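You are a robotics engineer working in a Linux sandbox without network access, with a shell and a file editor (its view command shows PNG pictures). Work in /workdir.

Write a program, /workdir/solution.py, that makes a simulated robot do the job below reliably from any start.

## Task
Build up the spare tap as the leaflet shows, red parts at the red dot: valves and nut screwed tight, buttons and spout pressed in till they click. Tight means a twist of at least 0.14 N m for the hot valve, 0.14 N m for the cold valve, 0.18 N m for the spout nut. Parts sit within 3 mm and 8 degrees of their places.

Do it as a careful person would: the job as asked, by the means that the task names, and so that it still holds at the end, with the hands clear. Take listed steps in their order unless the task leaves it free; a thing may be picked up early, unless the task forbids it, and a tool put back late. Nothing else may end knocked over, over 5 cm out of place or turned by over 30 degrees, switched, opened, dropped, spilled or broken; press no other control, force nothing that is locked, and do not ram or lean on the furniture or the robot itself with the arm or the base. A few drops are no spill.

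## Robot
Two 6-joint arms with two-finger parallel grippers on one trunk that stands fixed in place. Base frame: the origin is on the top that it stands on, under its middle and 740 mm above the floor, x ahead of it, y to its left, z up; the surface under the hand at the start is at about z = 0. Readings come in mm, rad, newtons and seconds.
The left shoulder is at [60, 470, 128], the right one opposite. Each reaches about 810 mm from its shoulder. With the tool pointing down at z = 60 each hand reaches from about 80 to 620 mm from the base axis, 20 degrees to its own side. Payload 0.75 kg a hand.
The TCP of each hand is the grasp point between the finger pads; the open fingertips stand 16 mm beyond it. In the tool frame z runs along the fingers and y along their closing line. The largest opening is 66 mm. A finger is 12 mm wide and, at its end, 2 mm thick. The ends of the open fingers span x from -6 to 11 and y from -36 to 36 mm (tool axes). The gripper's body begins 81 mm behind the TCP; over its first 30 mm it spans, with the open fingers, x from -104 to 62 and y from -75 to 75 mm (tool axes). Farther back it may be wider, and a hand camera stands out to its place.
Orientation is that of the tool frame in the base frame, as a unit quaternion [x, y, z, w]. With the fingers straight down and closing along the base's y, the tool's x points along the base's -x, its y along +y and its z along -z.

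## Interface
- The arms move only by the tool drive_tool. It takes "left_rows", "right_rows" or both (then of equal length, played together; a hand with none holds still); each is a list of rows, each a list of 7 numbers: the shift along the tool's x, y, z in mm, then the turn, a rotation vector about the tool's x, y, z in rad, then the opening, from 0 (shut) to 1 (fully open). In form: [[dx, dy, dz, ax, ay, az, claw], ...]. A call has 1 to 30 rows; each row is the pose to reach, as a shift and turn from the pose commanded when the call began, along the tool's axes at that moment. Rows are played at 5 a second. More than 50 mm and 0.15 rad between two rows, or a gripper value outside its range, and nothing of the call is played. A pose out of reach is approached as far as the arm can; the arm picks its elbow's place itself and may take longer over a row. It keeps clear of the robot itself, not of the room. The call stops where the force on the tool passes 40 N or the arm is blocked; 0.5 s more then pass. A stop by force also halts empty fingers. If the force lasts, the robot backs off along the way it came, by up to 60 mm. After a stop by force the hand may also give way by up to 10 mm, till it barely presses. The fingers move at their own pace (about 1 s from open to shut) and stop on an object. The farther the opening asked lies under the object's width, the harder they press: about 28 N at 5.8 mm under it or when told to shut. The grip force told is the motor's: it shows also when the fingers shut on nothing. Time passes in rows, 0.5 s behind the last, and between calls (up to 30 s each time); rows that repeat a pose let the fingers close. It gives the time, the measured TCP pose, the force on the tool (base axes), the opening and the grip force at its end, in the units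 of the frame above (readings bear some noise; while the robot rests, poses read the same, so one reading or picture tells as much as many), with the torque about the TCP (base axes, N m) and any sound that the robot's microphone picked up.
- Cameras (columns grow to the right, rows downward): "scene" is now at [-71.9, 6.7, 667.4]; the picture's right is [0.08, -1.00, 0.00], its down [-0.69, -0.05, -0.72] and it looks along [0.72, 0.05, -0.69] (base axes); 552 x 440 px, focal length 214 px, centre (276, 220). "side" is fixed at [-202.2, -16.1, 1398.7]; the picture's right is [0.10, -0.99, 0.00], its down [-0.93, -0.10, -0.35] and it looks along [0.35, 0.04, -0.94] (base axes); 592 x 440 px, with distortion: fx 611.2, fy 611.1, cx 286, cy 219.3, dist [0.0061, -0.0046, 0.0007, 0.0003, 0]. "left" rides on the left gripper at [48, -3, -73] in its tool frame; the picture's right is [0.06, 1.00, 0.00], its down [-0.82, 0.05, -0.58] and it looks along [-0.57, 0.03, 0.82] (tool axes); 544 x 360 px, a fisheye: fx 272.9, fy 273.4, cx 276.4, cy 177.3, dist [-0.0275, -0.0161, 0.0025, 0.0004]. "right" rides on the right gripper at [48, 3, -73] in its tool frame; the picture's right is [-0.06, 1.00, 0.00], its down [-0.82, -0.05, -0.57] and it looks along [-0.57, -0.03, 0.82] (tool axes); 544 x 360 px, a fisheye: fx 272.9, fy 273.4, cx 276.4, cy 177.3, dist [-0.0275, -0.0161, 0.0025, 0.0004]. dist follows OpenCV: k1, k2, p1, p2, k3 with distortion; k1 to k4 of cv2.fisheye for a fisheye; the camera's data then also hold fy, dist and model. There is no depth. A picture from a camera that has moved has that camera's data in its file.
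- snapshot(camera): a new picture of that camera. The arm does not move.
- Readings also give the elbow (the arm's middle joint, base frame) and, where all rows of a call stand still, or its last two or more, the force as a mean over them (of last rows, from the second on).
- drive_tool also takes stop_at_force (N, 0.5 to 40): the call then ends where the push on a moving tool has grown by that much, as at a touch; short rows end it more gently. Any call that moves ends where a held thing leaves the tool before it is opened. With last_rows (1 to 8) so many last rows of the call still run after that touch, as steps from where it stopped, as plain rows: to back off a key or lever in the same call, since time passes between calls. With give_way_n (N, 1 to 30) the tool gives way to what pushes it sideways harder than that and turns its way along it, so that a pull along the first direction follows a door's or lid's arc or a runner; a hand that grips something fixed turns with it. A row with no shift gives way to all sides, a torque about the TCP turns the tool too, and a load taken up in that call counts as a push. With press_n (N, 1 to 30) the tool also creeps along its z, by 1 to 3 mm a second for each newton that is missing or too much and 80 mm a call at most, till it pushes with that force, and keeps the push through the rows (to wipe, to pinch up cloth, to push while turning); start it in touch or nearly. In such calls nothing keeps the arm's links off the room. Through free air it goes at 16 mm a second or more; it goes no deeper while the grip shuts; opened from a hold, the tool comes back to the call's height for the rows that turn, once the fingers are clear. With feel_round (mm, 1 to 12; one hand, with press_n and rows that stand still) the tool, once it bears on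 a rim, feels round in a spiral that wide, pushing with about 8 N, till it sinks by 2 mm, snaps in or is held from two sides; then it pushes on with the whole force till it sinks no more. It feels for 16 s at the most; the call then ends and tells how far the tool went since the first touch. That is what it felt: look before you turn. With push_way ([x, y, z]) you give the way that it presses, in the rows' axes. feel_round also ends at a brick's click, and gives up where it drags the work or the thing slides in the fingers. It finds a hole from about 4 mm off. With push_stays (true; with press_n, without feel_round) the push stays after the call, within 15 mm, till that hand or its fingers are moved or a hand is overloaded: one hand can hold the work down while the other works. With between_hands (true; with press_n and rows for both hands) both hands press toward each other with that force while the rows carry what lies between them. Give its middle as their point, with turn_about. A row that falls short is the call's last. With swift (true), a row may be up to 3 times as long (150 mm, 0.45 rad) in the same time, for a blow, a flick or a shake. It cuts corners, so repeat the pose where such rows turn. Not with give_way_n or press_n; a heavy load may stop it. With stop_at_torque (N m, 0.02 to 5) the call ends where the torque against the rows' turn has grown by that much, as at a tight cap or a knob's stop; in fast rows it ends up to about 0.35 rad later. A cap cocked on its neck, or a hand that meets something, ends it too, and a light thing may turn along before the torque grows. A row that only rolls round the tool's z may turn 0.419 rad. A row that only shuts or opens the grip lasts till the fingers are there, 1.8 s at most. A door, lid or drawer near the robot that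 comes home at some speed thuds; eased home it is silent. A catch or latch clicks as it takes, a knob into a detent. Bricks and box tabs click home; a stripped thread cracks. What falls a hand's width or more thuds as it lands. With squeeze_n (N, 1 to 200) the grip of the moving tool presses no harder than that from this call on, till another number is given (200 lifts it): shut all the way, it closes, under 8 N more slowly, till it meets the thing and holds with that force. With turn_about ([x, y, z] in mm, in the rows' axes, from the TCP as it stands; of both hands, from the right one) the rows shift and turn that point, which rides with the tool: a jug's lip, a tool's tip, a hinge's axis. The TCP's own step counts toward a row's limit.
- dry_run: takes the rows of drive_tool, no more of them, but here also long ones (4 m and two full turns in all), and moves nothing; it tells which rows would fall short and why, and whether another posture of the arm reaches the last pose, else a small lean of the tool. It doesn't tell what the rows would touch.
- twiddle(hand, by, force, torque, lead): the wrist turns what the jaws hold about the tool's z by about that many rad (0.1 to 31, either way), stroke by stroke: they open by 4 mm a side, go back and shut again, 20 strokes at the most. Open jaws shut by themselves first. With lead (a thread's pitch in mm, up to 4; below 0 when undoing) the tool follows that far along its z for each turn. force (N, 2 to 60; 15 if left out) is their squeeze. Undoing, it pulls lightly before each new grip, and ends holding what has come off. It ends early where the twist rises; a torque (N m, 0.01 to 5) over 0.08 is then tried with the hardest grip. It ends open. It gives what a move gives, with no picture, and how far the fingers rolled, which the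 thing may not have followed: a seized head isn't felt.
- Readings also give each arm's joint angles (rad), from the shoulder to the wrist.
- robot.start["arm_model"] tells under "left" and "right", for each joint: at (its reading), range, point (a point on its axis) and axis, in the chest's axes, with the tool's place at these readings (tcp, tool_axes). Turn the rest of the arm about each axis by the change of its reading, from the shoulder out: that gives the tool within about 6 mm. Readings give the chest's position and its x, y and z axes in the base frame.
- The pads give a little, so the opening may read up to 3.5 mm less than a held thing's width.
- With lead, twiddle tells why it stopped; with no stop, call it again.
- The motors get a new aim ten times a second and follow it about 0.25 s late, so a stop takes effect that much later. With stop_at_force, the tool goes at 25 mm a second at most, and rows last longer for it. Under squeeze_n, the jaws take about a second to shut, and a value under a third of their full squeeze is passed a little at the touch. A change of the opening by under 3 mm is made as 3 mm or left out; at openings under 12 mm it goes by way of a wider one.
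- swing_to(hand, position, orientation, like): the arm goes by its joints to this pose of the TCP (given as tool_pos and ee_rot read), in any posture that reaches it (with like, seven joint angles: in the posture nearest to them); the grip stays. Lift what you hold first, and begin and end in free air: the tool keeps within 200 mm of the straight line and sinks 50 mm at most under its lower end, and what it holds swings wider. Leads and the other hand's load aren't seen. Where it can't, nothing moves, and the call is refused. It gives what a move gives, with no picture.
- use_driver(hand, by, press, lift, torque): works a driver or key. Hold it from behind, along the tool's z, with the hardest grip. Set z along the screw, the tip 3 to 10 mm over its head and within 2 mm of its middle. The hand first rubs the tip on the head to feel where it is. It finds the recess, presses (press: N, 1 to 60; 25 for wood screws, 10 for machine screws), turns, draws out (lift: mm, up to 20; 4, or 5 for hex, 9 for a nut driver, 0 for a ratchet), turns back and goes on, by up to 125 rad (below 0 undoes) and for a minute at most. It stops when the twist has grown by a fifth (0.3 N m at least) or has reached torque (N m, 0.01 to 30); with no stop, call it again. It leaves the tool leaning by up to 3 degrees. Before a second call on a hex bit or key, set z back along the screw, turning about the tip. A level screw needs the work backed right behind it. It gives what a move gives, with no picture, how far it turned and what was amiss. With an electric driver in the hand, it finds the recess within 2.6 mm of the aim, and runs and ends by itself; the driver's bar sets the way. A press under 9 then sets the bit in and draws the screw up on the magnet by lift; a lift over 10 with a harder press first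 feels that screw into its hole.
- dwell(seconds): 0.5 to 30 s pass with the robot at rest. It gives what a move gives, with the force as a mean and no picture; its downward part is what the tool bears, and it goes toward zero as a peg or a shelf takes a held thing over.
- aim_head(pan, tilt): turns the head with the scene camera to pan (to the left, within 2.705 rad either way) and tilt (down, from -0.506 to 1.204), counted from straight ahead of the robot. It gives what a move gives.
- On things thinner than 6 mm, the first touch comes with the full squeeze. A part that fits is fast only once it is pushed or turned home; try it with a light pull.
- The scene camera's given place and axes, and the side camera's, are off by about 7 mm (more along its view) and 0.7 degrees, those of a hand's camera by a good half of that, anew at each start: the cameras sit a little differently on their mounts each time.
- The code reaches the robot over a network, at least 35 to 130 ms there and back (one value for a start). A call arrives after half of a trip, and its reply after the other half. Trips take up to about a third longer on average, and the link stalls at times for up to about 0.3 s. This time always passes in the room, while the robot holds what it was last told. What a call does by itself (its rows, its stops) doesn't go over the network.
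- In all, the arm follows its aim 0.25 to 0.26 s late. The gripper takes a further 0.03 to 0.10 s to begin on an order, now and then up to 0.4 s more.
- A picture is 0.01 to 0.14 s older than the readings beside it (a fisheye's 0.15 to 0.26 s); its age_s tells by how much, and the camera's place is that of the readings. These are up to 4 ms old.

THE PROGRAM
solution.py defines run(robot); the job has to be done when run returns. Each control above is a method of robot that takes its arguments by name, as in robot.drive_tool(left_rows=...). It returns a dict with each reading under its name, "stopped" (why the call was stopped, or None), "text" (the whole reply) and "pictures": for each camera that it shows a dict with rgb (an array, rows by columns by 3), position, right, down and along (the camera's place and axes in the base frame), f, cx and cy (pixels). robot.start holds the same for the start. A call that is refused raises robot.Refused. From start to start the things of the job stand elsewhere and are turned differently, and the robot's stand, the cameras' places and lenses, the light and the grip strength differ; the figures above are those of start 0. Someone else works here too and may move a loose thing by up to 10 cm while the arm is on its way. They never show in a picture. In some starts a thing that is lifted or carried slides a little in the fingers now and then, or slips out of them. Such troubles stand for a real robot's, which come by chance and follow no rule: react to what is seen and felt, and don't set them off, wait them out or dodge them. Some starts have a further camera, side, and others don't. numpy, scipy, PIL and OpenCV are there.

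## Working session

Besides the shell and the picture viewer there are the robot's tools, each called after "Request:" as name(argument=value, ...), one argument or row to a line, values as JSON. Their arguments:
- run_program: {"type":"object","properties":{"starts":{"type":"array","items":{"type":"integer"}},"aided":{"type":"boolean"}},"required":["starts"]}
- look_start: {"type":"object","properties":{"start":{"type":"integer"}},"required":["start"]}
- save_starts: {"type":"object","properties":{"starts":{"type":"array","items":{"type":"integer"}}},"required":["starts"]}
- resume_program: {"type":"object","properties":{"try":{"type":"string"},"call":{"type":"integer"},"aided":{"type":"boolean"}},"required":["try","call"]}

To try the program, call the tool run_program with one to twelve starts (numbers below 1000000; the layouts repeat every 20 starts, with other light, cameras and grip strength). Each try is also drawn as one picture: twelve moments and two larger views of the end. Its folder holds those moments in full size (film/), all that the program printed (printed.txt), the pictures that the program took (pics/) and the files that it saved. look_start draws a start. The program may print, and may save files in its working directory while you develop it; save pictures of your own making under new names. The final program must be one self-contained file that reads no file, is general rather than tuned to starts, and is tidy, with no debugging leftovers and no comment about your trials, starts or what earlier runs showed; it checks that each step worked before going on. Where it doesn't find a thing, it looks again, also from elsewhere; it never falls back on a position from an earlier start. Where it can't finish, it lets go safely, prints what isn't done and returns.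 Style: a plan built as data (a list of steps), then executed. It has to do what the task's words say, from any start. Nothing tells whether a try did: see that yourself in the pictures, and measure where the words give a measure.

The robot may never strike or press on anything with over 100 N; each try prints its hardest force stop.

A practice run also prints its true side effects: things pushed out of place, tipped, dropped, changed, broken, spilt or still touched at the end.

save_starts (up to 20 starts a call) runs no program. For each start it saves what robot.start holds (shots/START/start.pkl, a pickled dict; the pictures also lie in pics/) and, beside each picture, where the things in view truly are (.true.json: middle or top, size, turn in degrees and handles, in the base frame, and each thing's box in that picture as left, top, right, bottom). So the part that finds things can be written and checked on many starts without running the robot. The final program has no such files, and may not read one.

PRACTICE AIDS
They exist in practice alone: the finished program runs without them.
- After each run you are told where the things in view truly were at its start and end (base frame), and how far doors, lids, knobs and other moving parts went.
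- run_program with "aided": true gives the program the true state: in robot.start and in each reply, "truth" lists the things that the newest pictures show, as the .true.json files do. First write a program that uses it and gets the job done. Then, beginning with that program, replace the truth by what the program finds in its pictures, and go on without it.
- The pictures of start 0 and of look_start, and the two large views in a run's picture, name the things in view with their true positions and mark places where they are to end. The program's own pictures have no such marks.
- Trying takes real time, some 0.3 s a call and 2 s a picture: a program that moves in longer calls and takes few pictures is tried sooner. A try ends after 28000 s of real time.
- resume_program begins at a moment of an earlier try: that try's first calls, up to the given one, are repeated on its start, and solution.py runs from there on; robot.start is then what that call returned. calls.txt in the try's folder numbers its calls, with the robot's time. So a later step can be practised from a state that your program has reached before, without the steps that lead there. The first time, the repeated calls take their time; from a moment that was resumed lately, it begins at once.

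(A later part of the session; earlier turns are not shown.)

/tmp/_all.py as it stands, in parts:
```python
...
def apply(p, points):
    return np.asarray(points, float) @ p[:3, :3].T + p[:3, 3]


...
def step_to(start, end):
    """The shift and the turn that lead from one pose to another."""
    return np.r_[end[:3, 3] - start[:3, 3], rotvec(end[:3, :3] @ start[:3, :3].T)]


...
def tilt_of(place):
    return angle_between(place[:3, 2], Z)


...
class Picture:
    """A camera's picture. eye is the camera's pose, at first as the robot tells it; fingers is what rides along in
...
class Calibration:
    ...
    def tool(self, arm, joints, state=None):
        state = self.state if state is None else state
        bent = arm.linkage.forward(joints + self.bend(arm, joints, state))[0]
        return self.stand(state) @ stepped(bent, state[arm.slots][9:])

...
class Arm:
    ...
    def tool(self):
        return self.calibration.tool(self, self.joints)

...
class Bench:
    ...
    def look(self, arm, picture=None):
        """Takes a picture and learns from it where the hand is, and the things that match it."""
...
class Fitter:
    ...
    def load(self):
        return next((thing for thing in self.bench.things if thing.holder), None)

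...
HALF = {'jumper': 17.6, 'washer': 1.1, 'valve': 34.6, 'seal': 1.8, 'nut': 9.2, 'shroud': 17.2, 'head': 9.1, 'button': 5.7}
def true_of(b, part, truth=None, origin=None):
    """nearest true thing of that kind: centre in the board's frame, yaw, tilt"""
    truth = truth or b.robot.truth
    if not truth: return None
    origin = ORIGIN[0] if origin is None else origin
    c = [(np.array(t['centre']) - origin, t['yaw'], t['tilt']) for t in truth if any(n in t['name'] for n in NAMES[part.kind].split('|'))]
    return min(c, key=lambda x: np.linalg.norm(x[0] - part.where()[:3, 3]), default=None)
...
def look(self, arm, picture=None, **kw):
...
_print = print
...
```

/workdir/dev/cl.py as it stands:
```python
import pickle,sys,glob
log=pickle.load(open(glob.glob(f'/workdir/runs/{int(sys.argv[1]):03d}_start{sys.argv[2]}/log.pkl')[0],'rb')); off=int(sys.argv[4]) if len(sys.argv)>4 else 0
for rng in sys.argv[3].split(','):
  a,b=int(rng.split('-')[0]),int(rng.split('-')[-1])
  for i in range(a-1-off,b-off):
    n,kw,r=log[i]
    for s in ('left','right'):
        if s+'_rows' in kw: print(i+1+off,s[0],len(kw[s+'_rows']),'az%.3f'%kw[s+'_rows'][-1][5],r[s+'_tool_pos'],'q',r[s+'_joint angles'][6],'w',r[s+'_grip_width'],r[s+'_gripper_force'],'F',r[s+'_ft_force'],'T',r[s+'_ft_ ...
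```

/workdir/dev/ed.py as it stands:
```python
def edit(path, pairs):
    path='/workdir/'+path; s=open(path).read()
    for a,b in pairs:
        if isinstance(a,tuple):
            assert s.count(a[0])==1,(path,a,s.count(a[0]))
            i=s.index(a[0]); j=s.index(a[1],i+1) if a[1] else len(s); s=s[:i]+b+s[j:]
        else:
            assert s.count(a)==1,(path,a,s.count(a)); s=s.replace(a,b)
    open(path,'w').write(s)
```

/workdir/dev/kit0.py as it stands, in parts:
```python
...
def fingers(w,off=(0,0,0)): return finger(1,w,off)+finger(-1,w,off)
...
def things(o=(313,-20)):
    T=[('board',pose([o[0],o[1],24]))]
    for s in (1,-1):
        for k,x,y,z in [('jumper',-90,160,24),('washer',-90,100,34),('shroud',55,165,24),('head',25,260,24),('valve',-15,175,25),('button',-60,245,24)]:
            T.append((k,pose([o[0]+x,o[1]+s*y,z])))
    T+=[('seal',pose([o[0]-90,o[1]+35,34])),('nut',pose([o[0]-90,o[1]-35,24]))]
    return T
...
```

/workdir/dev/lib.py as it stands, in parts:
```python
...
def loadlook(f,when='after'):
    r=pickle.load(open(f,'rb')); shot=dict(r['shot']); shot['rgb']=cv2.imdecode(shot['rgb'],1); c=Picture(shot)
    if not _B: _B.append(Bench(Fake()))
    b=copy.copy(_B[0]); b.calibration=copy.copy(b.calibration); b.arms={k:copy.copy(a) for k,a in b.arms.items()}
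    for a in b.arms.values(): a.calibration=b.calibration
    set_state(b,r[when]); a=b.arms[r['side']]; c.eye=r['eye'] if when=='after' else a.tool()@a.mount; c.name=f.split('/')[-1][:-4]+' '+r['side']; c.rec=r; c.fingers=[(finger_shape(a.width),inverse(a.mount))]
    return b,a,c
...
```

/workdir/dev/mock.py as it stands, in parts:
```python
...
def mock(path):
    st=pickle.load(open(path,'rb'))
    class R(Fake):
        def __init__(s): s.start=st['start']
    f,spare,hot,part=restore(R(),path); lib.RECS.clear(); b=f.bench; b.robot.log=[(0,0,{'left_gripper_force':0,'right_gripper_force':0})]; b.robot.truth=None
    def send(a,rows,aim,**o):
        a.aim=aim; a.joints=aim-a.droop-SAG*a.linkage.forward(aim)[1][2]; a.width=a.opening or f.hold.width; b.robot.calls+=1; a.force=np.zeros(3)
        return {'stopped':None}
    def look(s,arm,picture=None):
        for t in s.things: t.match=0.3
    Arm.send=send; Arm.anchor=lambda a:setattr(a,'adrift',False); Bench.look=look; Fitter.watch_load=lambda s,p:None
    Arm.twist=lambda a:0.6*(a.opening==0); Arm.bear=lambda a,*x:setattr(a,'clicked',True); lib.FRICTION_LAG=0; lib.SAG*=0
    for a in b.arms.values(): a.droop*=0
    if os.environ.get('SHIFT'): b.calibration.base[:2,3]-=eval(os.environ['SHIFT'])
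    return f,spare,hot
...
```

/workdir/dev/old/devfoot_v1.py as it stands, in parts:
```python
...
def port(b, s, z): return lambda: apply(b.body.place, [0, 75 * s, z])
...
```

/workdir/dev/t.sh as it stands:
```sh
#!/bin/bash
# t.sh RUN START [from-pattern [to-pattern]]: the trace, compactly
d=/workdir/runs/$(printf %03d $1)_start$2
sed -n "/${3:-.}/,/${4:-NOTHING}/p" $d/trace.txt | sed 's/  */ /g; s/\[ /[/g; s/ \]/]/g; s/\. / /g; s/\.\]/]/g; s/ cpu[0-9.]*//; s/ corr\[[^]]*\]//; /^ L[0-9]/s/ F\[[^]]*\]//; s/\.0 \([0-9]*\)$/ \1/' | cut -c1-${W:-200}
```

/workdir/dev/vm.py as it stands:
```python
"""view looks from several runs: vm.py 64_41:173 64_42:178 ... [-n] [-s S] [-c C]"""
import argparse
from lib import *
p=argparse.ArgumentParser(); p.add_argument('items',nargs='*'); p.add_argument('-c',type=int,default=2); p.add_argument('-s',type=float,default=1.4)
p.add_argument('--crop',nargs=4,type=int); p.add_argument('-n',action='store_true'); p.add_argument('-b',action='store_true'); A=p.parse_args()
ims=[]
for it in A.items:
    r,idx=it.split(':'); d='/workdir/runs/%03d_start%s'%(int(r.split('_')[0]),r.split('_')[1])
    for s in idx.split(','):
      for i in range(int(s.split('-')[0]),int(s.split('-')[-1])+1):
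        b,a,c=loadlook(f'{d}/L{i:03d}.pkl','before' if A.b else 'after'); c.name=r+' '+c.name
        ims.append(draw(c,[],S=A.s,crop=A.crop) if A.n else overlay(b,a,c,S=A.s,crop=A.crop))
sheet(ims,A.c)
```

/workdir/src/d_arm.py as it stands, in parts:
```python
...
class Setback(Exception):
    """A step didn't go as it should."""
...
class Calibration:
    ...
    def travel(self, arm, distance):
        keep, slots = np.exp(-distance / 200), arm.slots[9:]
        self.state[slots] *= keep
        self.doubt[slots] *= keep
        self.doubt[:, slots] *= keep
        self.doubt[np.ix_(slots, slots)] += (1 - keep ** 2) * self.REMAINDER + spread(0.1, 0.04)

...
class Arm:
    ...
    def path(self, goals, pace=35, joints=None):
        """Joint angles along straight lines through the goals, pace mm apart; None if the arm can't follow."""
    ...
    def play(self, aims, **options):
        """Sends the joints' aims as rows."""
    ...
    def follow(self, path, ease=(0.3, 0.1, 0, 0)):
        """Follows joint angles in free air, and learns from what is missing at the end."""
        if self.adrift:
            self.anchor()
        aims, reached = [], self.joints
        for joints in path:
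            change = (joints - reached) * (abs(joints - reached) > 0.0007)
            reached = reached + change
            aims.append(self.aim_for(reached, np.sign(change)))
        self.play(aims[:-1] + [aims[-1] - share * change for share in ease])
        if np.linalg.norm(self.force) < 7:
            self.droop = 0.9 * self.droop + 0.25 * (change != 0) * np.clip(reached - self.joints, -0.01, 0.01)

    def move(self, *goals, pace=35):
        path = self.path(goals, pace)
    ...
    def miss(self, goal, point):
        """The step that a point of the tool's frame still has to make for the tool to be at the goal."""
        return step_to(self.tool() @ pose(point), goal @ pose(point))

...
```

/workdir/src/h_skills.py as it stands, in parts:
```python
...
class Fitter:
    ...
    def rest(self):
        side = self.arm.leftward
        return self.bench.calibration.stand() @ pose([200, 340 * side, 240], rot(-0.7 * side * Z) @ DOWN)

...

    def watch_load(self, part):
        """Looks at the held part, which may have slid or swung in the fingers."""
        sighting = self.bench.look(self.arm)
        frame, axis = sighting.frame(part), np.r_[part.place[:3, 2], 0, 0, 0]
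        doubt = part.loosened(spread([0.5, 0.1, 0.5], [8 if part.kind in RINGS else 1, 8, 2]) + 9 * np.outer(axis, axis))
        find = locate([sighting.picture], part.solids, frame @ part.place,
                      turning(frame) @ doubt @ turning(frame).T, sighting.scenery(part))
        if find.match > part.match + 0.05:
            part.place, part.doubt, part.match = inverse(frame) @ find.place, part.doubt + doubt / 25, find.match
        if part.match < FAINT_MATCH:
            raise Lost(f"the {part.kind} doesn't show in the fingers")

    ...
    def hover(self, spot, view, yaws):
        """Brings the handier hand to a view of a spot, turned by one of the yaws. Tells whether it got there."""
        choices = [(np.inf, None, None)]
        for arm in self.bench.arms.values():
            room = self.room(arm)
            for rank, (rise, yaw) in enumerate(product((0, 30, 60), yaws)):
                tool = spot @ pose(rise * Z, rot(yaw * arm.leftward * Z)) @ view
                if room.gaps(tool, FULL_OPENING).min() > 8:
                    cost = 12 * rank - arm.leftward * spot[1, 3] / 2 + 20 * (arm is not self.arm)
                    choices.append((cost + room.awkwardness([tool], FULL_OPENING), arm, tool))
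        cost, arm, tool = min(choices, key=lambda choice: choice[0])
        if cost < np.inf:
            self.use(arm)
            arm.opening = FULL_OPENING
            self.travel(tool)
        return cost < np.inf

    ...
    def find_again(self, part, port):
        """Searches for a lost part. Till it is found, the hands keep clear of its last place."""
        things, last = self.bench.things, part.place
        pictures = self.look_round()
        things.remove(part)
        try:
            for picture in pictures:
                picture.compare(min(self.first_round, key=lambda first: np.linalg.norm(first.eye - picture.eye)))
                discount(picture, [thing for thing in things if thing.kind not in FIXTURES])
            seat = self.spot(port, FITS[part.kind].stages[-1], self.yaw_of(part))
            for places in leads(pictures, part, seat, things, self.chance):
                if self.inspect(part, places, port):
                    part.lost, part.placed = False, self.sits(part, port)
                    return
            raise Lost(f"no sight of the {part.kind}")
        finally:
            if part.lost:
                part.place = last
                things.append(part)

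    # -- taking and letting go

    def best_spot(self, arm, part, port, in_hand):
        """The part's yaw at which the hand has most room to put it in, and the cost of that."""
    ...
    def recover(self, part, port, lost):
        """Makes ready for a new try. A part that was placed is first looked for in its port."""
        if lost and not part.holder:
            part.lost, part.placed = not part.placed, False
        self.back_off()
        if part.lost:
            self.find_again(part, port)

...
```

```bash
cd /workdir && cat src/g_finding.py src/c_kit.py
```

```text
# ---------------------------------------------------------------------------
# Finding parts anywhere on the board
# ---------------------------------------------------------------------------

YAWS = np.radians(np.arange(0, 360, 15))
TILE = 56.0
TILES = TILE * np.array([(x, y, 0) for x in np.arange(-2, 3) for y in np.arange(-5.5, 6)])
ROUND = np.array([(x, side * y, 0) for side in (1, -1) for x, y in ((-20, 60), (65, 165), (-62, 165), (0, 260))])
FINDING_ORDER = ["spout", "shroud", "head", "nut", "valve", "seal", "washer", "button", "jumper"]  # look-alikes last
AROUND = [pose([x, y, 0]) for x in (0, -8, 8) for y in (0, -8, 8)]
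SURE = 5.0  # the evidence for a find that needs no closer look

# The hand's pose from what it looks at.
OVERVIEW, CLOSE_UP = pose([-25, 0, 229], DOWN), pose([-40, 0, 60], DOWN)
SIDE_VIEW = pose([-135, 0, -33], rot(-0.44 * Y) @ DOWN)


def rough_doubt(kind):
    """The spout may lean in its stand."""
    return spread([2, 2, 0.2], [2.5, 2.5, 4], about=150 * Z) if kind == "spout" else spread([2, 2, 0.2], [0.1, 0.1, 4])


def guesses(pictures, part):
    """For each tile of the board, the places where the edges look most like the standing part; the best first."""
    spout = part.kind == "spout"
    solids, pitch, blur, spacing = (part.solids[1:], 4, 3, 0.025) if spout else (part.solids, 2, 1.5, 0.012)
    rest = STANDS[part.kind].rest if part.kind in STANDS else 0
    yaws = {"head": YAWS[:6], "spout": YAWS}.get(part.kind, [0])
    span = np.arange(-TILE / 2, TILE / 2, pitch)
    steps = np.array([(x, y, 0, 0, 0, 0) for x in span for y in span])
    found = []
    for place in (pose(tile + rest * Z, rot(yaw * Z)) for tile in TILES for yaw in yaws):
        scores = np.zeros(len(steps))
        for picture, rows in showings(pictures, solids, place, (), spacing):
            scores += np.maximum(sweep([(picture, rows)], place[:3, 3], steps, blur), 0) ** 2 * len(rows)
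        found.append((scores.max(), stepped(place, steps[scores.argmax()])))
    return [place for _, place in sorted(found, key=lambda guess: -guess[0])]


def evidence(find):
    return max(find.match, 0) ** 2 * find.samples


def scenery_of(things):
    return [(thing.solids, thing.place) for thing in things]


def weigh(pictures, part, place, things):
    """Fits the part near a place in each picture by itself, and tells how well they show it."""
    finds = [locate([picture], part.solids, place, rough_doubt(part.kind), scenery_of(things)) for picture in pictures]
    places, matches, samples, _ = zip(*finds)
    step = np.average([step_to(place, fitted) for fitted in places], 0, [evidence(find) + 1e-9 for find in finds])
    return Find(stepped(place, step), np.dot(matches, samples) / (sum(samples) + 8), sum(samples), rough_doubt(part.kind) / 3)


def redness(pictures, kind, place, things):
    """How much redder than blue the paint at a place is."""
    radius, height = PAINT[kind]
    ring = apply(place, np.c_[radius * np.cos(YAWS), radius * np.sin(YAWS), np.full(len(YAWS), height)])
    tones = [picture.sample(picture.pixels(ring)[None])[0][in_sight(picture, ring + Z, scenery_of(things))]
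             for picture in pictures]
    return np.median(np.concatenate([np.zeros((1, 3)), *tones]) @ [0, 0.5, 1 / 0.7])


def colour_at(pictures, kind, place, things):
    if kind in PAINT:
        return "red" if redness(pictures, kind, place, things) > 0.4 else "blue"


def taken(place, things):
    skins = np.concatenate([apply(thing.place, thing.skin) for thing in things])
    skins = skins[(skins[:, 2] > 1) & (skins[:, 2] < 70)]
    return np.linalg.norm(skins[:, :2] - place[:2, 3], axis=1).min() < 8


def candidates(pictures, part, things):
    """Finds at different free spots where the part may be standing; the best first."""
    finds = []
    for place in guesses(pictures, part):
        if len(finds) < 12 and not taken(place, things) and all(abs(step_to(place, f.place)).max() > 4 for f in finds):
            finds.append(weigh(pictures, part, place, things))
    finds.sort(key=evidence, reverse=True)
    return [find for rank, find in enumerate(finds)
            if all(np.linalg.norm(apply(find.place - better.place, part.middle)) > 18 for better in finds[:rank])]


# ---------------------------------------------------------------------------
# Finding a part that has got away, however it lies: by what is new in the pictures
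# ---------------------------------------------------------------------------

CELL, CORNER, CELLS = 4.0, np.array([-260, -440, -23]), np.array([120, 220, 46])


def discount(picture, things):
    """Makes little of what is new in a picture where these things account for it."""
    eye, rays = picture.eye[:3, 3], picture.rays(np.indices(picture.rgb.shape[1::-1]).T)
    covered = np.zeros(picture.change.shape, np.uint8)
    for thing in things:
        covered |= hidden_by(thing.solids, thing.place, eye, eye + 900 * rays.reshape(-1, 3)).reshape(covered.shape)
    picture.change[cv2.dilate(covered, np.ones((5, 5))) > 0] *= 0.4


def novelty(pictures, points, scenery):
    """For each point, the sum of how new it looks in the pictures that show it, and their number."""
    seen = np.array([in_sight(picture, points, scenery) for picture in pictures])
    change = np.array([picture.change[picture.nearest(picture.pixels(points))] for picture in pictures])
    return (seen * change).sum(0), seen.sum(0)


def unlikeness(part, a, b):
    """How far apart two places of a part are, in mm, where a turn about its axis counts only if it shows."""
    size = np.ptp(part.skin, axis=0)
    marks = [0 * Z, size[2] * Z] + [-size[0] * X] * (part.kind == "spout")
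    turn = wrap(heading((inverse(a) @ b)[:3, 0]), np.pi / 2) * (part.kind == "head")
    return max(np.linalg.norm(apply(a, marks) - apply(b, marks), axis=1).max(),
               size[1] / 2 * max(abs(turn), np.linalg.norm(np.cross(a[:3, 2], b[:3, 2]))))


def distinct(part, places, apart, most):
    chosen = []
    for place in places:
        if len(chosen) < most and all(unlikeness(part, place, other) > apart for other in chosen):
            chosen.append(place)
    return chosen


def new_lumps(pictures, scenery, size):
    """Lumps of space, up to a size, that look new from all sides. Each is a grid of how new its cells look."""
    points = CORNER + CELL * np.indices(CELLS).reshape(3, -1).T
    hints = sum(picture.change[picture.nearest(picture.pixels(points))] for picture in pictures) > 0.5
    total, count = novelty(pictures, points[hints], scenery)
    space = np.zeros(CELLS)
    space.flat[hints] = total / (count + 1)
    for _ in range(4):
        peak = points[gaussian_filter(space ** 4, 0.7).argmax()]
        distance = np.linalg.norm(points - peak, axis=1).reshape(CELLS)
        yield space * (distance < size)
        space[distance < 0.8 * size] = 0


def filling_places(part, lump, chance):
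    """Places at which the part lies most within a lump; the best first."""
    skin, weights = chance.permutation(part.skin)[:80] - part.middle, lump.ravel() ** 4 + 1e-12
    turns = Rotation.from_quat(chance.standard_normal((6000, 4)) * chance.choice([[1, 1, 1, 1], [0, 0, 1, 1]], 6000))
    cells = np.transpose(np.unravel_index(chance.choice(lump.size, 6000, p=weights / weights.sum()), CELLS))
    middles, scores = CORNER + CELL * cells - turns.apply(chance.choice(skin, 6000)), np.zeros(6000)
    for reach in np.linspace(1, 0.2, 12):
        new_turns = Rotation.from_rotvec(chance.normal(0, 0.2 * reach, middles.shape)) * turns
        new_middles = middles + chance.normal(0, 4 * reach, middles.shape)
        cells = (skin @ new_turns.inv().as_matrix() + new_middles[:, None] - CORNER) / CELL
        new_scores = map_coordinates(lump, cells.T, order=1).mean(0)
        better = new_scores > scores
        turns[better], middles[better], scores[better] = new_turns[better], new_middles[better], new_scores[better]
        kept = np.argsort(-scores)[:int(0.85 * len(scores))]
        turns, middles, scores = turns[kept], middles[kept], scores[kept]
    return [pose(middle, axes) @ pose(-part.middle) for middle, axes in zip(middles, turns.as_matrix())]


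def laid_down(part, place):
    """The place where the part comes to rest on the board or the table, if it turns but little."""
    faces = ConvexHull(part.skin - part.middle).equations
    normals, middle = faces[:, :3] @ place[:3, :3].T, apply(place, part.middle)
    normal = normals[np.argmax(faces[:, 3] - 200 * np.maximum(normals[:, 2], -0.92))]
    place = nudge(np.r_[0, 0, 0, rotvec(turn_onto(normal, -Z))], middle) @ place
    return raised(place, (0 if (abs(middle[:2]) < BOARD).all() else TABLE) - apply(place, part.skin)[:, 2].min())


def flipped(part, place):
    return place @ pose(part.skin[:, 2].max() * Z, rot(np.pi * X))


def fits_near(pictures, part, places, scenery):
    """Fits the part near each place, both freely and at rest on the ground, which counts for more; the best first."""
    def fit(place, shift, turn):
        return locate(pictures, part.solids, place, spread(shift, turn, place[:3, :3] @ part.middle), scenery)

    rough = sorted((fit(place, 2.5, 8) for place in places), key=evidence, reverse=True)
    places = distinct(part, [find.place for find in rough], 4, 8)
    places = places[:3] + [flipped(part, place) for place in places[:3]] + places[3:]
    free = [fit(place, 1, 4) for place in places]
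    places = distinct(part, [laid_down(part, place) for place in places if apply(place, part.skin)[:, 2].min() < 12], 4, 8)
    laid = [fit(place, [2.5, 2.5, 0.2], [0.2, 0.2, 6]) for place in places]
    return sorted(free + [find._replace(samples=1.4 * find.samples) for find in laid], key=evidence, reverse=True)


def leads(pictures, part, seat, things, chance):
    """Lists of places at which the part may be: each in a new lump, at its seat or at its home, the best list first;
    at last also where it may have been standing all along."""
    scenery, found = scenery_of(things), []
    lumps = new_lumps(pictures, scenery, np.linalg.norm(np.ptp(part.skin, axis=0)) + 10)
    for places in [[part.home], [seat], *(distinct(part, filling_places(part, lump, chance), 8, 24) for lump in lumps)]:
        finds = fits_near(pictures, part, places, scenery)
        total, count = novelty(pictures, apply(finds[0].place, part.skin), scenery)
        new = 0.8 if places[0] is part.home else total.sum() / (count.sum() + 1)
        if new > 0.25:
            found.append((evidence(finds[0]) * new ** 2, [find.place for find in finds] + places))
    yield from (places for _, places in sorted(found, key=lambda lead: -lead[0]))
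    yield from ([step @ find.place for step in AROUND] for find in candidates(pictures, part, things)[:2])


# ---------------------------------------------------------------------------
# The shapes of the kit. A part's origin is the middle of its foot; the
# board's is the middle of its top, and the body's lies under its middle port.
# ---------------------------------------------------------------------------

RIM, FOOT = 2.0, 0.5  # a shiny foot shows no rim on the ground that it mirrors
BOARD, TABLE = (140, 339.5), -24.0  # half the board's size, and the height of the table under it
PORT_Y, DOT_Y = 75.0, 43.0
SPOUT_RADIUS, SPOUT_BEND, SPOUT_STEM = 8.0, 55.0, 125.0


def disc(middle, facing, radius):
    return Turned([(0, -0.5), (radius, -0.5), (radius, 0, RIM), (0, 0)], along(middle, facing))


def board_shape():
    solids = [box(-BOARD[0], BOARD[0], -BOARD[1], BOARD[1], TABLE, -1.1, uprights=False),
              box(-26.3, -9.5, -106.9, 106.9, 0, 15.6)]
    for side in (1, -1):
        solids += [box(-9.5, 46, 94.6 * side, 106.9 * side, 0, 15.6), box(24.5, 43.7, 22.3 * side, 49.8 * side, 0, 26.1)]
    return solids


def body_shape():
    solids = [Turned([(0, 0), (15, 0), (14.7, 63), (14.7, 64, RIM), (10, 64), (9, 61, RIM), (9, 40), (0, 40)]),
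              rod([0, -PORT_Y, 20], [0, PORT_Y, 20], 13.9)]
    for side in (1, -1):
        port = side * PORT_Y * Y
        solids += [
            Turned([(0, 0), (19.1, 0), (19.1, 58.1, RIM), (15, 57.8, RIM), (15, 56), (11, 56), (10.3, 54.9, RIM),
                    (10.3, 30), (0, 30)], pose(port)),
            Turned([(0, 15), (11, 15), (11, 32), (17, 32), (17, 46), (13, 46), (23.5, 62), (23.5, 66), (10, 66),
                    (10, 72), (0, 72)], along(port + 20 * Z, X), outline=False),
            disc(port + [-18.4, 0, 39.8], -X, 5.8), disc([0, DOT_Y * side, 33.9], Z, 4.1)]
    return solids


def valve_shape():
    corners = np.arange(6) * np.pi / 3
    return [Turned([(0, 0), (10, 0, FOOT), (10, 10.2), (14.1, 10.2), (14.1, 11.7, RIM), (10.4, 11.7), (10.3, 27),
                    (10.4, 37.6, RIM), (8.5, 39.5), (3.7, 39.5), (3.7, 63), (3, 63), (3, 69), (0, 69)]),
            prism(list(zip(13.85 * np.cos(corners), 13.85 * np.sin(corners))), 11.7, 27)]


def head_shape():
    solids = [Turned([(4, 0, FOOT), (11, 0, FOOT), (11, 16.4), (11.6, 17.4, RIM), (4.35, 18.3, RIM)], outline=False)]
    for way in (X, Y, -X, -Y):
        solids += [rod(10 * way + 13.1 * Z, 20.8 * way + 13.1 * Z, 3.2), Ball(24.3 * way + 13.1 * Z, 4.45)]
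    return solids


def spout_shape():
    """The neck bends toward -x."""
    bend = [[SPOUT_BEND * (np.cos(a) - 1), 0, SPOUT_STEM + SPOUT_BEND * np.sin(a)] for a in np.linspace(0, np.pi, 13)]
    outlet = Turned([(0, 0), (9.8, 0, RIM), (9.8, 15), (0, 15)], pose([-2 * SPOUT_BEND, 0, SPOUT_STEM - 6]))
    stem = Turned([(0, 0), (SPOUT_RADIUS, 0, RIM), (SPOUT_RADIUS, 126, RIM), (SPOUT_RADIUS, 126.1), (0, 126.1)])
    return [stem, outlet] + [rod(a, b, SPOUT_RADIUS) for a, b in zip(bend, bend[1:])]


SHAPES = {
    "board": board_shape(),
    "body": body_shape(),
    "jumper": [Turned([(0, 0), (9.05, 0), (9.05, 1, RIM), (9.3, 5.7, RIM), (3.9, 5.7), (3.9, 33.8, RIM), (3, 35.2, RIM),
                       (0, 35.2)])],
    "washer": [Turned([(10.7, 0), (14.5, 0, RIM), (14.7, 2.3, RIM), (10.7, 2.3, RIM)])],
    "valve": valve_shape(),
    "seal": [Turned([(8.5, 0.5), (11, 0), (12.5, 1.8, RIM), (11, 3.6), (9, 3.6), (8.3, 2, RIM)], outline=False)],
    "nut": [Turned([(14.5, 0, FOOT), (17.6, 0, FOOT), (17.9, 15.6, RIM), (16.3, 18.2, RIM), (10.6, 18.4, RIM),
                    (8.7, 16, RIM), (14.5, 14)])],
    "shroud": [Turned([(16, 0, FOOT), (19.05, 0, FOOT), (19.05, 30.9, RIM), (15.9, 34.5, RIM), (4.6, 34.3, RIM)])],
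    "head": head_shape(),
    "button": [Turned([(0, 7), (3.7, 7), (3.7, 0, FOOT), (8.7, 0), (8.7, 0.4, RIM), (8.95, 9.9, RIM), (7.5, 11.5, FOOT),
                       (0, 11.5)])],
    "spout": spout_shape(),
}

# The stands that some parts come on: the height of the part's foot, and the stand's radius and height.
Stand = namedtuple("Stand", "rest radius height")
STANDS = {"washer": Stand(10, 9, 13), "seal": Stand(10, 7, 14), "valve": Stand(1, 24, 11), "spout": Stand(1, 23, 32)}
SHAPES.update({f"{kind} stand": [rod(0 * Z, stand.height * Z, stand.radius, outline=False)] for kind, stand in STANDS.items()})
SKINS = {kind: np.concatenate([apply(solid.frame, solid.skin()) for solid in solids]) for kind, solids in SHAPES.items()}

# Where red or blue shows: the radius and the height of a ring.
PAINT = {"valve": (7, 39.5), "button": (4, 11.5), "dot": (2, 33.9)}

# A finger's outline as the hand's camera sees it; y counts from the finger's tip.
FINGER_LINES = np.array([
    [(7.8, 0.08, 15.7), (-1.7, 0.08, 15.5)], [(-3.15, 0.45, 11.15), (-22.05, 5.63, -41.7)],
    [(9.0, 1.55, 13.6), (15.85, 16.2, -20.65)], [(11.75, 5.8, -45.6), (18.25, 6.65, -52.55)],
    [(15.75, 7.6, -56.3), (5.1, 7.2, -56.5)], [(7.05, 4.2, -26.9), (8.85, 6.45, -40.15)]])
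FINGER_BLOCKS = [
    [(9.4, -0.6, 16.7), (-3.1, -0.6, 16.7), (9.4, 1.5, 16.7), (-3.1, 1.5, 16.7), (21, 4, -39), (21, 26, -39),
     (-32, 7, -67), (-32, 36, -67), (19, 7, -67)],
    [(x, y, z) for x, z in ((18, -36), (26, -41), (29, -49), (26, -57), (19, -62), (19, -90), (7, -90), (7, -36))
     for y in (4, 36)]]


def finger_shape(opening):
    return [Block((np.array(corners) + Y * opening / 2) * [1, side, 1]) for corners in FINGER_BLOCKS for side in (1, -1)]


def finger_edges(opening):
    lines = [(line + Y * opening / 2) * [1, side, 1] for line in FINGER_LINES for side in (1, -1)]
    return np.vstack([line_samples(a, b, np.zeros(3), np.array([48, 0, -73]), 0.015) for a, b in lines]).reshape(-1, 3, 3)
```

```bash
cd /workdir/dev && export OMP_NUM_THREADS=1 OPENBLAS_NUM_THREADS=1 && cat > rp.py <<'E'
"""in-hand replacements by watch_load: right or wrong?"""
from lib import *
import lib
for d in sorted(sum([glob.glob(f'/workdir/runs/0{r}_*') for r in sys.argv[1:]],[])):
    fs=sorted(glob.glob(d+'/L*.pkl')); prev=None; out=[]
    for f in fs:
        r=pickle.load(open(f,'rb'))
        if prev and prev['focus'] is not None and r['focus']==prev['focus']:
            a,b=prev['after']['things'][prev['focus']],r['before']['things'][r['focus']]
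            if a[4] and b[4]:
                s=step_to(a[2],b[2])
                if np.linalg.norm(s[:3])>1.5 or np.degrees(np.linalg.norm(s[3:5]))>3:
                    B,A,c=loadlook(pf); T=A.tool(); p=B.things[prev['focus']]; t=true_of(B,p,prev['truth'],prev['origin'])
                    mid=np.array([-56,0,93.]) if a[0]=='spout' else Z*HALF[a[0]]
                    e=lambda P: f'{np.linalg.norm(apply(T@P,mid)-t[0]):.1f}mm/{np.degrees(tilt_of(T@P))-t[2]:.0f}'
                    out.append(f'{pf[-8:-4]} {a[0]} m{a[5]:.2f}>{b[5]:.2f} d{np.linalg.norm(s[:3]):.0f}/{np.degrees(np.linalg.norm(s[3:5])):.0f} err {e(a[2])} > {e(b[2])};')
        prev,pf=r,f
    if out: lib._print(d[-12:],*out)
E
python3 rp.py 64 66 67
```

```text
/064_start40 L204 button m0.24>0.31 d1/4 err 1.1mm/1 > 0.6mm/5;
/064_start42 L192 spout m0.14>0.20 d17/11 err 3.9mm/-6 > 8.1mm/5;
/064_start43 L029 washer m0.19>0.25 d3/11 err 9.8mm/1 > 6.4mm/10;
/067_start63 L178 spout m0.15>0.21 d10/6 err 1.8mm/-1 > 8.9mm/4; L180 spout m0.15>0.21 d6/4 err 8.7mm/-4 > 12.5mm/-1; L182 spout m0.15>0.21 d16/10 err 10.0mm/5 > 19.3mm/15;
```

```bash
cd /workdir/dev && export OMP_NUM_THREADS=1 OPENBLAS_NUM_THREADS=1 && ls ../runs | awk -F_ '{print $1}' | uniq -c | tail -22 | tr '\n' ' '; echo; python3 rp.py 55 56 57 58 59 60 61 62 63 65 2>&1 | cut -c1-400; cat slides.py
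```

```text
      1 045       1 046       1 047       1 048       6 049       4 050       2 051       1 052       1 053       2 054       1 055       2 056       2 057       4 058       4 059       4 060       4 061       4 062       4 063       8 064       8 066       8 067 
import glob,re,sys,numpy as np
np.set_printoptions(precision=1,suppress=True)
n=0
for f in sorted(sum((glob.glob(f'/workdir/runs/{p}*/trace.txt') for p in sys.argv[1:]),[])):
    last=None
    for l in open(f):
        m=re.search(r'^ *(L\d+) .*\| (\w+) m([\d.]+).* at\[(.*?)\].*? hand\[(.*?)\] true\[(.*?)\] (\S+) (\S+)',l)
        if m:
            at,hand,true=(np.array(m.group(k).split(),float) for k in (4,5,6)); z=hand[2]+at[2]-true[2]; n+=1
            if m.group(2)!='spout' and last and (abs(z-last[0])>1.6 or abs(float(m.group(8))-last[2])>5): print(f[14:26],m.group(1),m.group(2),'z',round(last[0],1),'->',round(z,1),'est',last[1],hand,'tilt',last[2],m.group(8),'m',m.group(3))
            last=(z,hand,float(m.group(8)))
        elif re.search(r'^ *L\d+|STEP',l): last=None
print(n)
```

```bash
cd /workdir/dev && python3 slides.py 05 06 | cut -c1-150; ls ../runs/060_start26 | head -5; ls ../runs/059_* | head -12; df -h /workdir | tail -1
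```

```text
050_start1/t L80 seal z 13.9 -> 14.1 est [ 2.9 -0.1  9.1] [ 2.8 -0.1  9.1] tilt 14.0 7 m 0.16
050_start11/ L73 nut z 21.6 -> 23.5 est [ 0.1 -0.  20.6] [ 0.1 -0.  20.4] tilt 0.0 0 m 0.27
050_start11/ L74 nut z 23.5 -> 21.8 est [ 0.1 -0.  20.4] [ 0.  -0.  20.3] tilt 0.0 1 m 0.28
050_start3/t L16 jumper z 41.0 -> 42.7 est [ 1.9 -0.1 40.7] [ 1.6  0.  40.5] tilt 0.0 0 m 0.28
050_start3/t L94 shroud z 34.1 -> 36.5 est [ 3.2  0.2 33.5] [ 3.2  0.1 35.3] tilt 1.0 1 m 0.33
060_start28/ L23 washer z 14.9 -> 17.3 est [ 2.9 -0.1 15.5] [ 2.9 -0.1 16.5] tilt 0.0 0 m 0.28
063_start21/ L15 nut z 16.9 -> 26.4 est [ 8.7 -0.1 16. ] [ 8.8 -0.  16.3] tilt 0.0 91 m 0.11
063_start21/ L30 nut z 11.3 -> 19.6 est [ 6.6 -0.1  0.1] [ 6.6 -0.1  0.1] tilt 90.0 8 m 0.06
063_start23/ L14 jumper z 30.7 -> 41.9 est [28.1 -0.2 30.5] [28.1 -0.1 30.5] tilt 0.0 71 m 0.31
063_start23/ L29 jumper z 17.4 -> 21.5 est [33.   0.3 -1.4] [33.   0.1 -1.4] tilt 100.0 113 m 0.27
063_start23/ L44 jumper z 33.3 -> 15.6 est [33.  -0.3 13.1] [33.  -0.1 13.3] tilt 100.0 33 m 0.33
063_start23/ L64 shroud z 29.8 -> 44.8 est [-9.8 -0.2 30.5] [-9.7 -0.2 30.4] tilt 0.0 79 m 0.38
063_start28/ L14 button z 15.2 -> 21.8 est [ 9.8  0.1 15.8] [ 9.8  0.1 15.7] tilt 0.0 84 m 0.37
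063_start28/ L29 button z 12.2 -> 17.6 est [-5.9 -0.   6.7] [-5.9 -0.   6.7] tilt 90.0 161 m 0.35
063_start28/ L44 button z 17.3 -> 13.6 est [ 4.4 -0.1  6.4] [ 4.5 -0.1  6.4] tilt 179.0 108 m 0.40
063_start28/ L59 button z 21.5 -> 16.4 est [-3.1 -0.1 15.2] [-3.1 -0.1 15.2] tilt 89.0 164 m 0.37
063_start30/ L14 head z 17.9 -> 29.3 est [13.1 -0.3 18.2] [13.1 -0.3 18.2] tilt 1.0 92 m 0.04
063_start30/ L29 head z 21.4 -> 28.3 est [ 9.1 -0.1 21.5] [ 9.2 -0.1 21.3] tilt 0.0 72 m 0.15
063_start30/ L49 jumper z 30.3 -> 47.3 est [28.2 -0.1 30.6] [28.3 -0.1 30.6] tilt 0.0 85 m 0.27
063_start30/ L64 jumper z 50.4 -> 31.5 est [-22.   -0.2  30.7] [-22.   -0.1  30.7] tilt 100.0 21 m 0.21
064_start43/ L30 washer z 6.0 -> 5.8 est [ 1.3 -0.5 14.7] [ 1.9 -0.3 10.9] tilt 0.0 10 m 0.20
064_start43/ L77 valve z 45.5 -> 47.1 est [ 2.1 -0.2 45.4] [ 2.1 -0.3 46. ] tilt 1.0 0 m 0.20
066_start104 L26 jumper z 42.9 -> 39.8 est [ 2.9  0.1 42.2] [ 2.8  0.  42.1] tilt 1.0 1 m 0.27
066_start46/ L45 washer z 10.6 -> 11.2 est [ 1.9  0.  12.7] [ 2.  -0.1 13. ] tilt 0.0 8 m 0.26
066_start54/ L17 jumper z 41.6 -> 43.3 est [ 2.3 -0.1 42.2] [ 2.1 -0.1 42.2] tilt 1.0 1 m 0.22
067_start70/ L82 seal z 13.2 -> 15.6 est [ 1.5 -0.  13.6] [ 1.6 -0.  13.6] tilt 0.0 0 m 0.24
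2105
L000.pkl
L001.pkl
L002.pkl
L003.pkl
L004.pkl
../runs/059_start25:
L000.pkl
L001.pkl
L002.pkl
L003.pkl
L004.pkl
L005.pkl
L006.pkl
L007.pkl
L008.pkl
L009.pkl
L010.pkl
/dev/vda        252G  7.5G   74G  10% /
```

```bash
cd /workdir && W=170 dev/t.sh 67 91 | grep -n -B12 -A14 'travel l c271' | cut -d- -f2- | cut -c1-150; python3 dev/cl.py 67 91 266-274 | cut -c1-200
```

```text
 L84 r c259 m0.24 | valve m0.11/88 at[9.7 -74.9 48.5] tilt[1.9 0.2] yaw14 true[10 -75 47.4] -74 0
checkpoint 6 after call 259
STEP 6 seal onto the middle port
 choose_hand 2 left lean0 spare20 own0
 travel r c260 to[-161.2 -368.5 214.3] yaw40 miss[-1.4 -2.2 -1.1] elbow2.03
 travel l c262 to[-89.3 32.7 52.6] yaw-75 miss[-0.1 1.4 -2.7] elbow1.46
 L85 l c263 m0.26 | seal m0.28/88 at[-89.8 35.1 9.8] tilt[-0 -0.1] yaw0 true[-89 35 10.2] -90 0
 L86 l c265 m0.31 | seal m0.31/106 at[-89.9 35.1 9.8] tilt[-0 -0] yaw-0 true[-89 35 10.2] -90 0
 trim None c265 miss[-0.9 0.3 0.1]
 jaws 0 -> 23.8 grip 4.0
 L87 l c268 m0.28 | seal m0.25/91 at[-89.4 35.3 9.8] tilt[-0.2 -0] yaw-0 true[-89 35 10.2] -90 0
 L88 l c270 m0.28 | seal m0.28/101 at[-89.9 36.2 37.1] tilt[-0.4 0.3] yaw-0 hand[2.9 -0 11.9] true[-89 36 37.2] -90 0
2.2 89.8] yaw-45 miss[-1.2 0.7 -12.2] elbow0.77
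 L89 l c272 m0.27 | seal m0.23/101 at[10.8 -0.1 89.9] tilt[-1 1.2] yaw30 hand[3 -0 11.8] true[12 0 89.2] -60 1
 L90 l c274 m0.29 | seal m0.21/101 at[10.6 -0.2 71.8] tilt[-0.3 0.2] yaw30 hand[3 0 11.7] true[12 0 72.2] -60 1
 trim None c274 miss[-0.6 -0 -1.9]
 L91 l c275 m0.29 | seal m0.21/101 at[10.6 -0.1 71.9] tilt[-0.4 0.3] yaw30 hand[3 0.1 11.7] true[12 0 72.2] -60 1
 trim None c279 miss[0.2 -0.1 0.6]
 L92 l c280 m0.29 | seal m0.21/101 at[10 -0.1 69.3] tilt[-0.2 0.2] yaw30 hand[3.1 0.1 11.8] true[11 0 69.2] -60 1
 L93 l c283 m0.26 | seal m0.14/85 at[9.7 -0.2 62.3] tilt[-0 0.1] yaw-0 true[11 0 62.2] -61 1
 travel l c284 to[8.2 -2 105.1] yaw-128 miss[-1.5 0.2 5.5] elbow0.76
 L94 l c285 m0.23 | seal m0.14/93 at[9.3 -0.3 62.7] tilt[0.5 0.7] yaw-0 true[11 0 62.2] -61 1
checkpoint 7 after call 285
STEP 7 spout nut screwed tight
 choose_hand 5 left lean0 spare20 own0
 travel l c286 to[-89.4 -35.9 50.8] yaw-60 miss[-0.9 1.1 -0.3] elbow1.08
 L95 l c287 m0.28 | nut m0.33/250 at[-90.2 -34.7 0] tilt[0.3 0.1] yaw-0 true[-89 -35 -0.2] -90 0
266 l 1 az-0.006 [277.6, 61.3, 48.4] q -0.204 w 44.2 0.0 F [0.5, -0.8, 0.0] T [0.0, 0.06, 0.0]  
267 l 3 az0.000 [277.1, 61.7, 47.8] q -0.204 w 23.8 4.0 F [-0.2, -0.3, 2.1] T [0.02, 0.15, 0.02]  
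269 l 10 az-0.003 [277.3, 62.9, 75.2] q -0.206 w 23.8 4.3 F [0.2, 0.2, -1.6] T [-0.07, -0.01, 0.0]  
271 l 12 az-0.537 [378.5, 27.7, 127.3] q 0.173 w 23.8 4.4 F [1.2, -1.9, 1.5] T [0.12, 0.05, -0.01]  
273 l 6 az0.001 [378.6, 27.2, 109.1] q 0.173 w 23.8 3.8 F [1.3, -1.4, 1.1] T [-0.03, 0.01, 0.0]  
```

```bash
cd /workdir && export OMP_NUM_THREADS=1 OPENBLAS_NUM_THREADS=1 && mkdir -p dev/old6 && cp src/*.py dev/old6/ && python3 - <<'E'
import sys; sys.path.insert(0,'dev')
from ed import edit
edit('src/d_arm.py',[
('''        self.play(aims[:-1] + [aims[-1] - share * change for share in ease])
''','''        self.play(aims[:-1] + [aims[-1] - share * change for share in ease])
        if np.linalg.norm(self.miss(self.calibration.tool(self, reached), Z)[:3]) > 30:
            self.adrift = True
            raise Setback(f"something holds the {self.side} hand back")
''')])
edit('src/h_skills.py',[
('''    def watch_load(self, part):
        """Looks at the held part, which may have slid or swung in the fingers."""''',
'''    def watch_load(self, part, margin=0.1):
        """Looks at the held part. If it matches by the margin better elsewhere, it has slid or swung in the fingers."""'''),
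('find.match > part.match + 0.05:','find.match > part.match + margin:'),
('''        for arm in self.bench.arms.values():
            self.bench.look(arm, Picture(self.bench.robot.start["pictures"][arm.side]))
''','''        for arm in self.bench.arms.values():
            self.arm = arm
            self.bench.look(arm, Picture(self.bench.robot.start["pictures"][arm.side]))
            self.travel(self.rest())
'''),
('''        if part.lost:
            self.find_again(part, port)

    def withdraw''','''        if part.lost:
            self.find_again(part, port)
        elif part.holder:
            self.travel(self.rest())
            self.watch_load(part, margin=0.02)

    def withdraw'''),
('''"""Makes ready for a new try. A part that was placed is first looked for in its port."""''',
'''"""Makes ready for a new try. A part that was placed is first looked for in its port,
        and one that is still held is looked at away from the work, where nothing behind it misleads."""'''),
])
E
cd dev; for r in 26 28 31 39; do grep -A3 'DROP 14' ../runs/060_start$r/trace.txt | cut -c1-200; done; cat y2.py; cat m4.py
```

```text
DROP 14 spout 0.63
VIEWS 77
    travel r c226 to[ -25. -260.  229.] yaw-0 miss[-1.3 -2.4 -0.2] elbow1.71
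  L77 r c227 m0.21 corr[-0.3  0.2 -0. ] F[2.2 0.7 1.4] cpu0.1
DROP 14 spout 0.63
VIEWS 80
    travel r c235 to[ -25. -260.  229.] yaw-0 miss[-0.9 -0.9 -2.7] elbow1.80
  L80 r c236 m0.15 corr[0.1 0.4 0. ] F[3.2 0.1 1. ] cpu0.1
DROP 14 spout 0.63
VIEWS 78
    travel r c225 to[ -25. -260.  229.] yaw-0 miss[-2.  -1.   0.5] elbow1.44
  L78 r c226 m0.18 corr[ 1.2 -0.1 -0.1] F[1.7 1.8 1.9] cpu0.1
DROP 14 spout 0.63
VIEWS 78
    travel r c220 to[ -25. -260.  229.] yaw-0 miss[-0.9 -1.4 -0.6] elbow1.68
  L78 r c221 m0.18 corr[ 0.4  0.1 -0.1] F[0.8 2.1 1.9] cpu0.1
def experiment(robot):
    f = Fitter(Rec(robot)); b = f.bench; print(time.strftime('%H:%M:%S'))
    body = [t for t in b.robot.truth if t['name'] == 'mixer body'][0]
    ORIGIN[0] = np.array([body['centre'][0] - 37, body['centre'][1], 24.])
    for a in b.arms.values(): b.robot.shot = robot.start['pictures'][a.side]; b.look(a, Picture(b.robot.shot))
    for side in ('right', 'left'):
        a = b.arms[side]; f.use(a)
        for x in (40, -87):
            g = down([x, 165 * a.leftward, 229])
            while a.posture(g) is None: g = pose([0, 10 * a.leftward, 0]) @ g
            f.travel(g); b.look(a)
    b.robot.truth = robot.start['truth']; pickle.dump(robot.start['truth'], open('truth.pkl', 'wb'))
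    print([l[:22] for l in LOG if l.startswith('  L')])
from mock import *
exec(open('/workdir/dev/x26.py').read(),lib.__dict__)
f,spare,hot=mock(f'/workdir/runs/062_start{sys.argv[1]}/ck_0.pkl')
for n,g in eval(sys.argv[2]):
    lib.LOG.clear(); lib.tip_over(f,spare[n],PLAN[n].port*hot,g); lib._print([l for l in lib.LOG if 'TIP' in l or 'choose' in l])
b,c=viewof(f'/workdir/runs/062_start{sys.argv[1]}/L003.pkl')
class S: picture=c; match=0.3
Bench.look=lambda *a:S
try: f.find_again(spare[1],-75); lib.right(f,spare[1],-75)
except Exception as e: lib._print(repr(e))
lib._print([l for l in lib.LOG if 'inspect' in l])
```

```bash
cd /workdir/dev && export OMP_NUM_THREADS=1 OPENBLAS_NUM_THREADS=1 && sed -i 's/Fitter.watch_load=lambda s,p:None/Fitter.watch_load=lambda s,p,**k:None/' mock.py && python3 - <<'E'
from lib import *
import lib
for r,l in ((26,77),(28,80),(31,78),(39,78)):
    q=pickle.load(open(f'/workdir/runs/060_start{r}/L{l:03d}.pkl','rb'))
    t=[t for t in q['truth'] if 'neck' in t['name']]
    lib._print(r,[(np.array(x['centre'])-q['origin'],x['yaw'],x['tilt']) for x in t])
E
python3 vm.py 60_26:78 60_28:81 60_31:79 60_39:79 -n -s 1.2; time N=8 python3 m3.py 31 1 spout
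```

```text
26 [(array([117., -70.,  11.]), -156.0, 65)]
28 [(array([ 65., -16.,  43.]), -135.0, 75)]
31 [(array([111., -60.,  30.]), -127.0, 88)]
39 [(array([ 67., -20.,  30.]), -169.0, 47)]
spout [ 90. -33.] 90: hand gets at the spout 0s
spout [-35. 214.] 90: 1562 left lean80 spare20 own451; ok 1s
spout [79. 91.] 90: hand gets at the spout 0s
spout [-98. 176.] 140: hand gets at the spout 0s
spout [-130.   73.] 140: hand gets at the spout 0s
spout [-100.  170.] 90: 496 left lean65 spare20 own444; ok 1s
spout [ 58. 164.] 90: hand gets at the spout 0s
spout [ 162. -239.] 90: hand gets at the spout 0s
real	0m23.255s
user	0m22.350s
sys	0m0.566s
```

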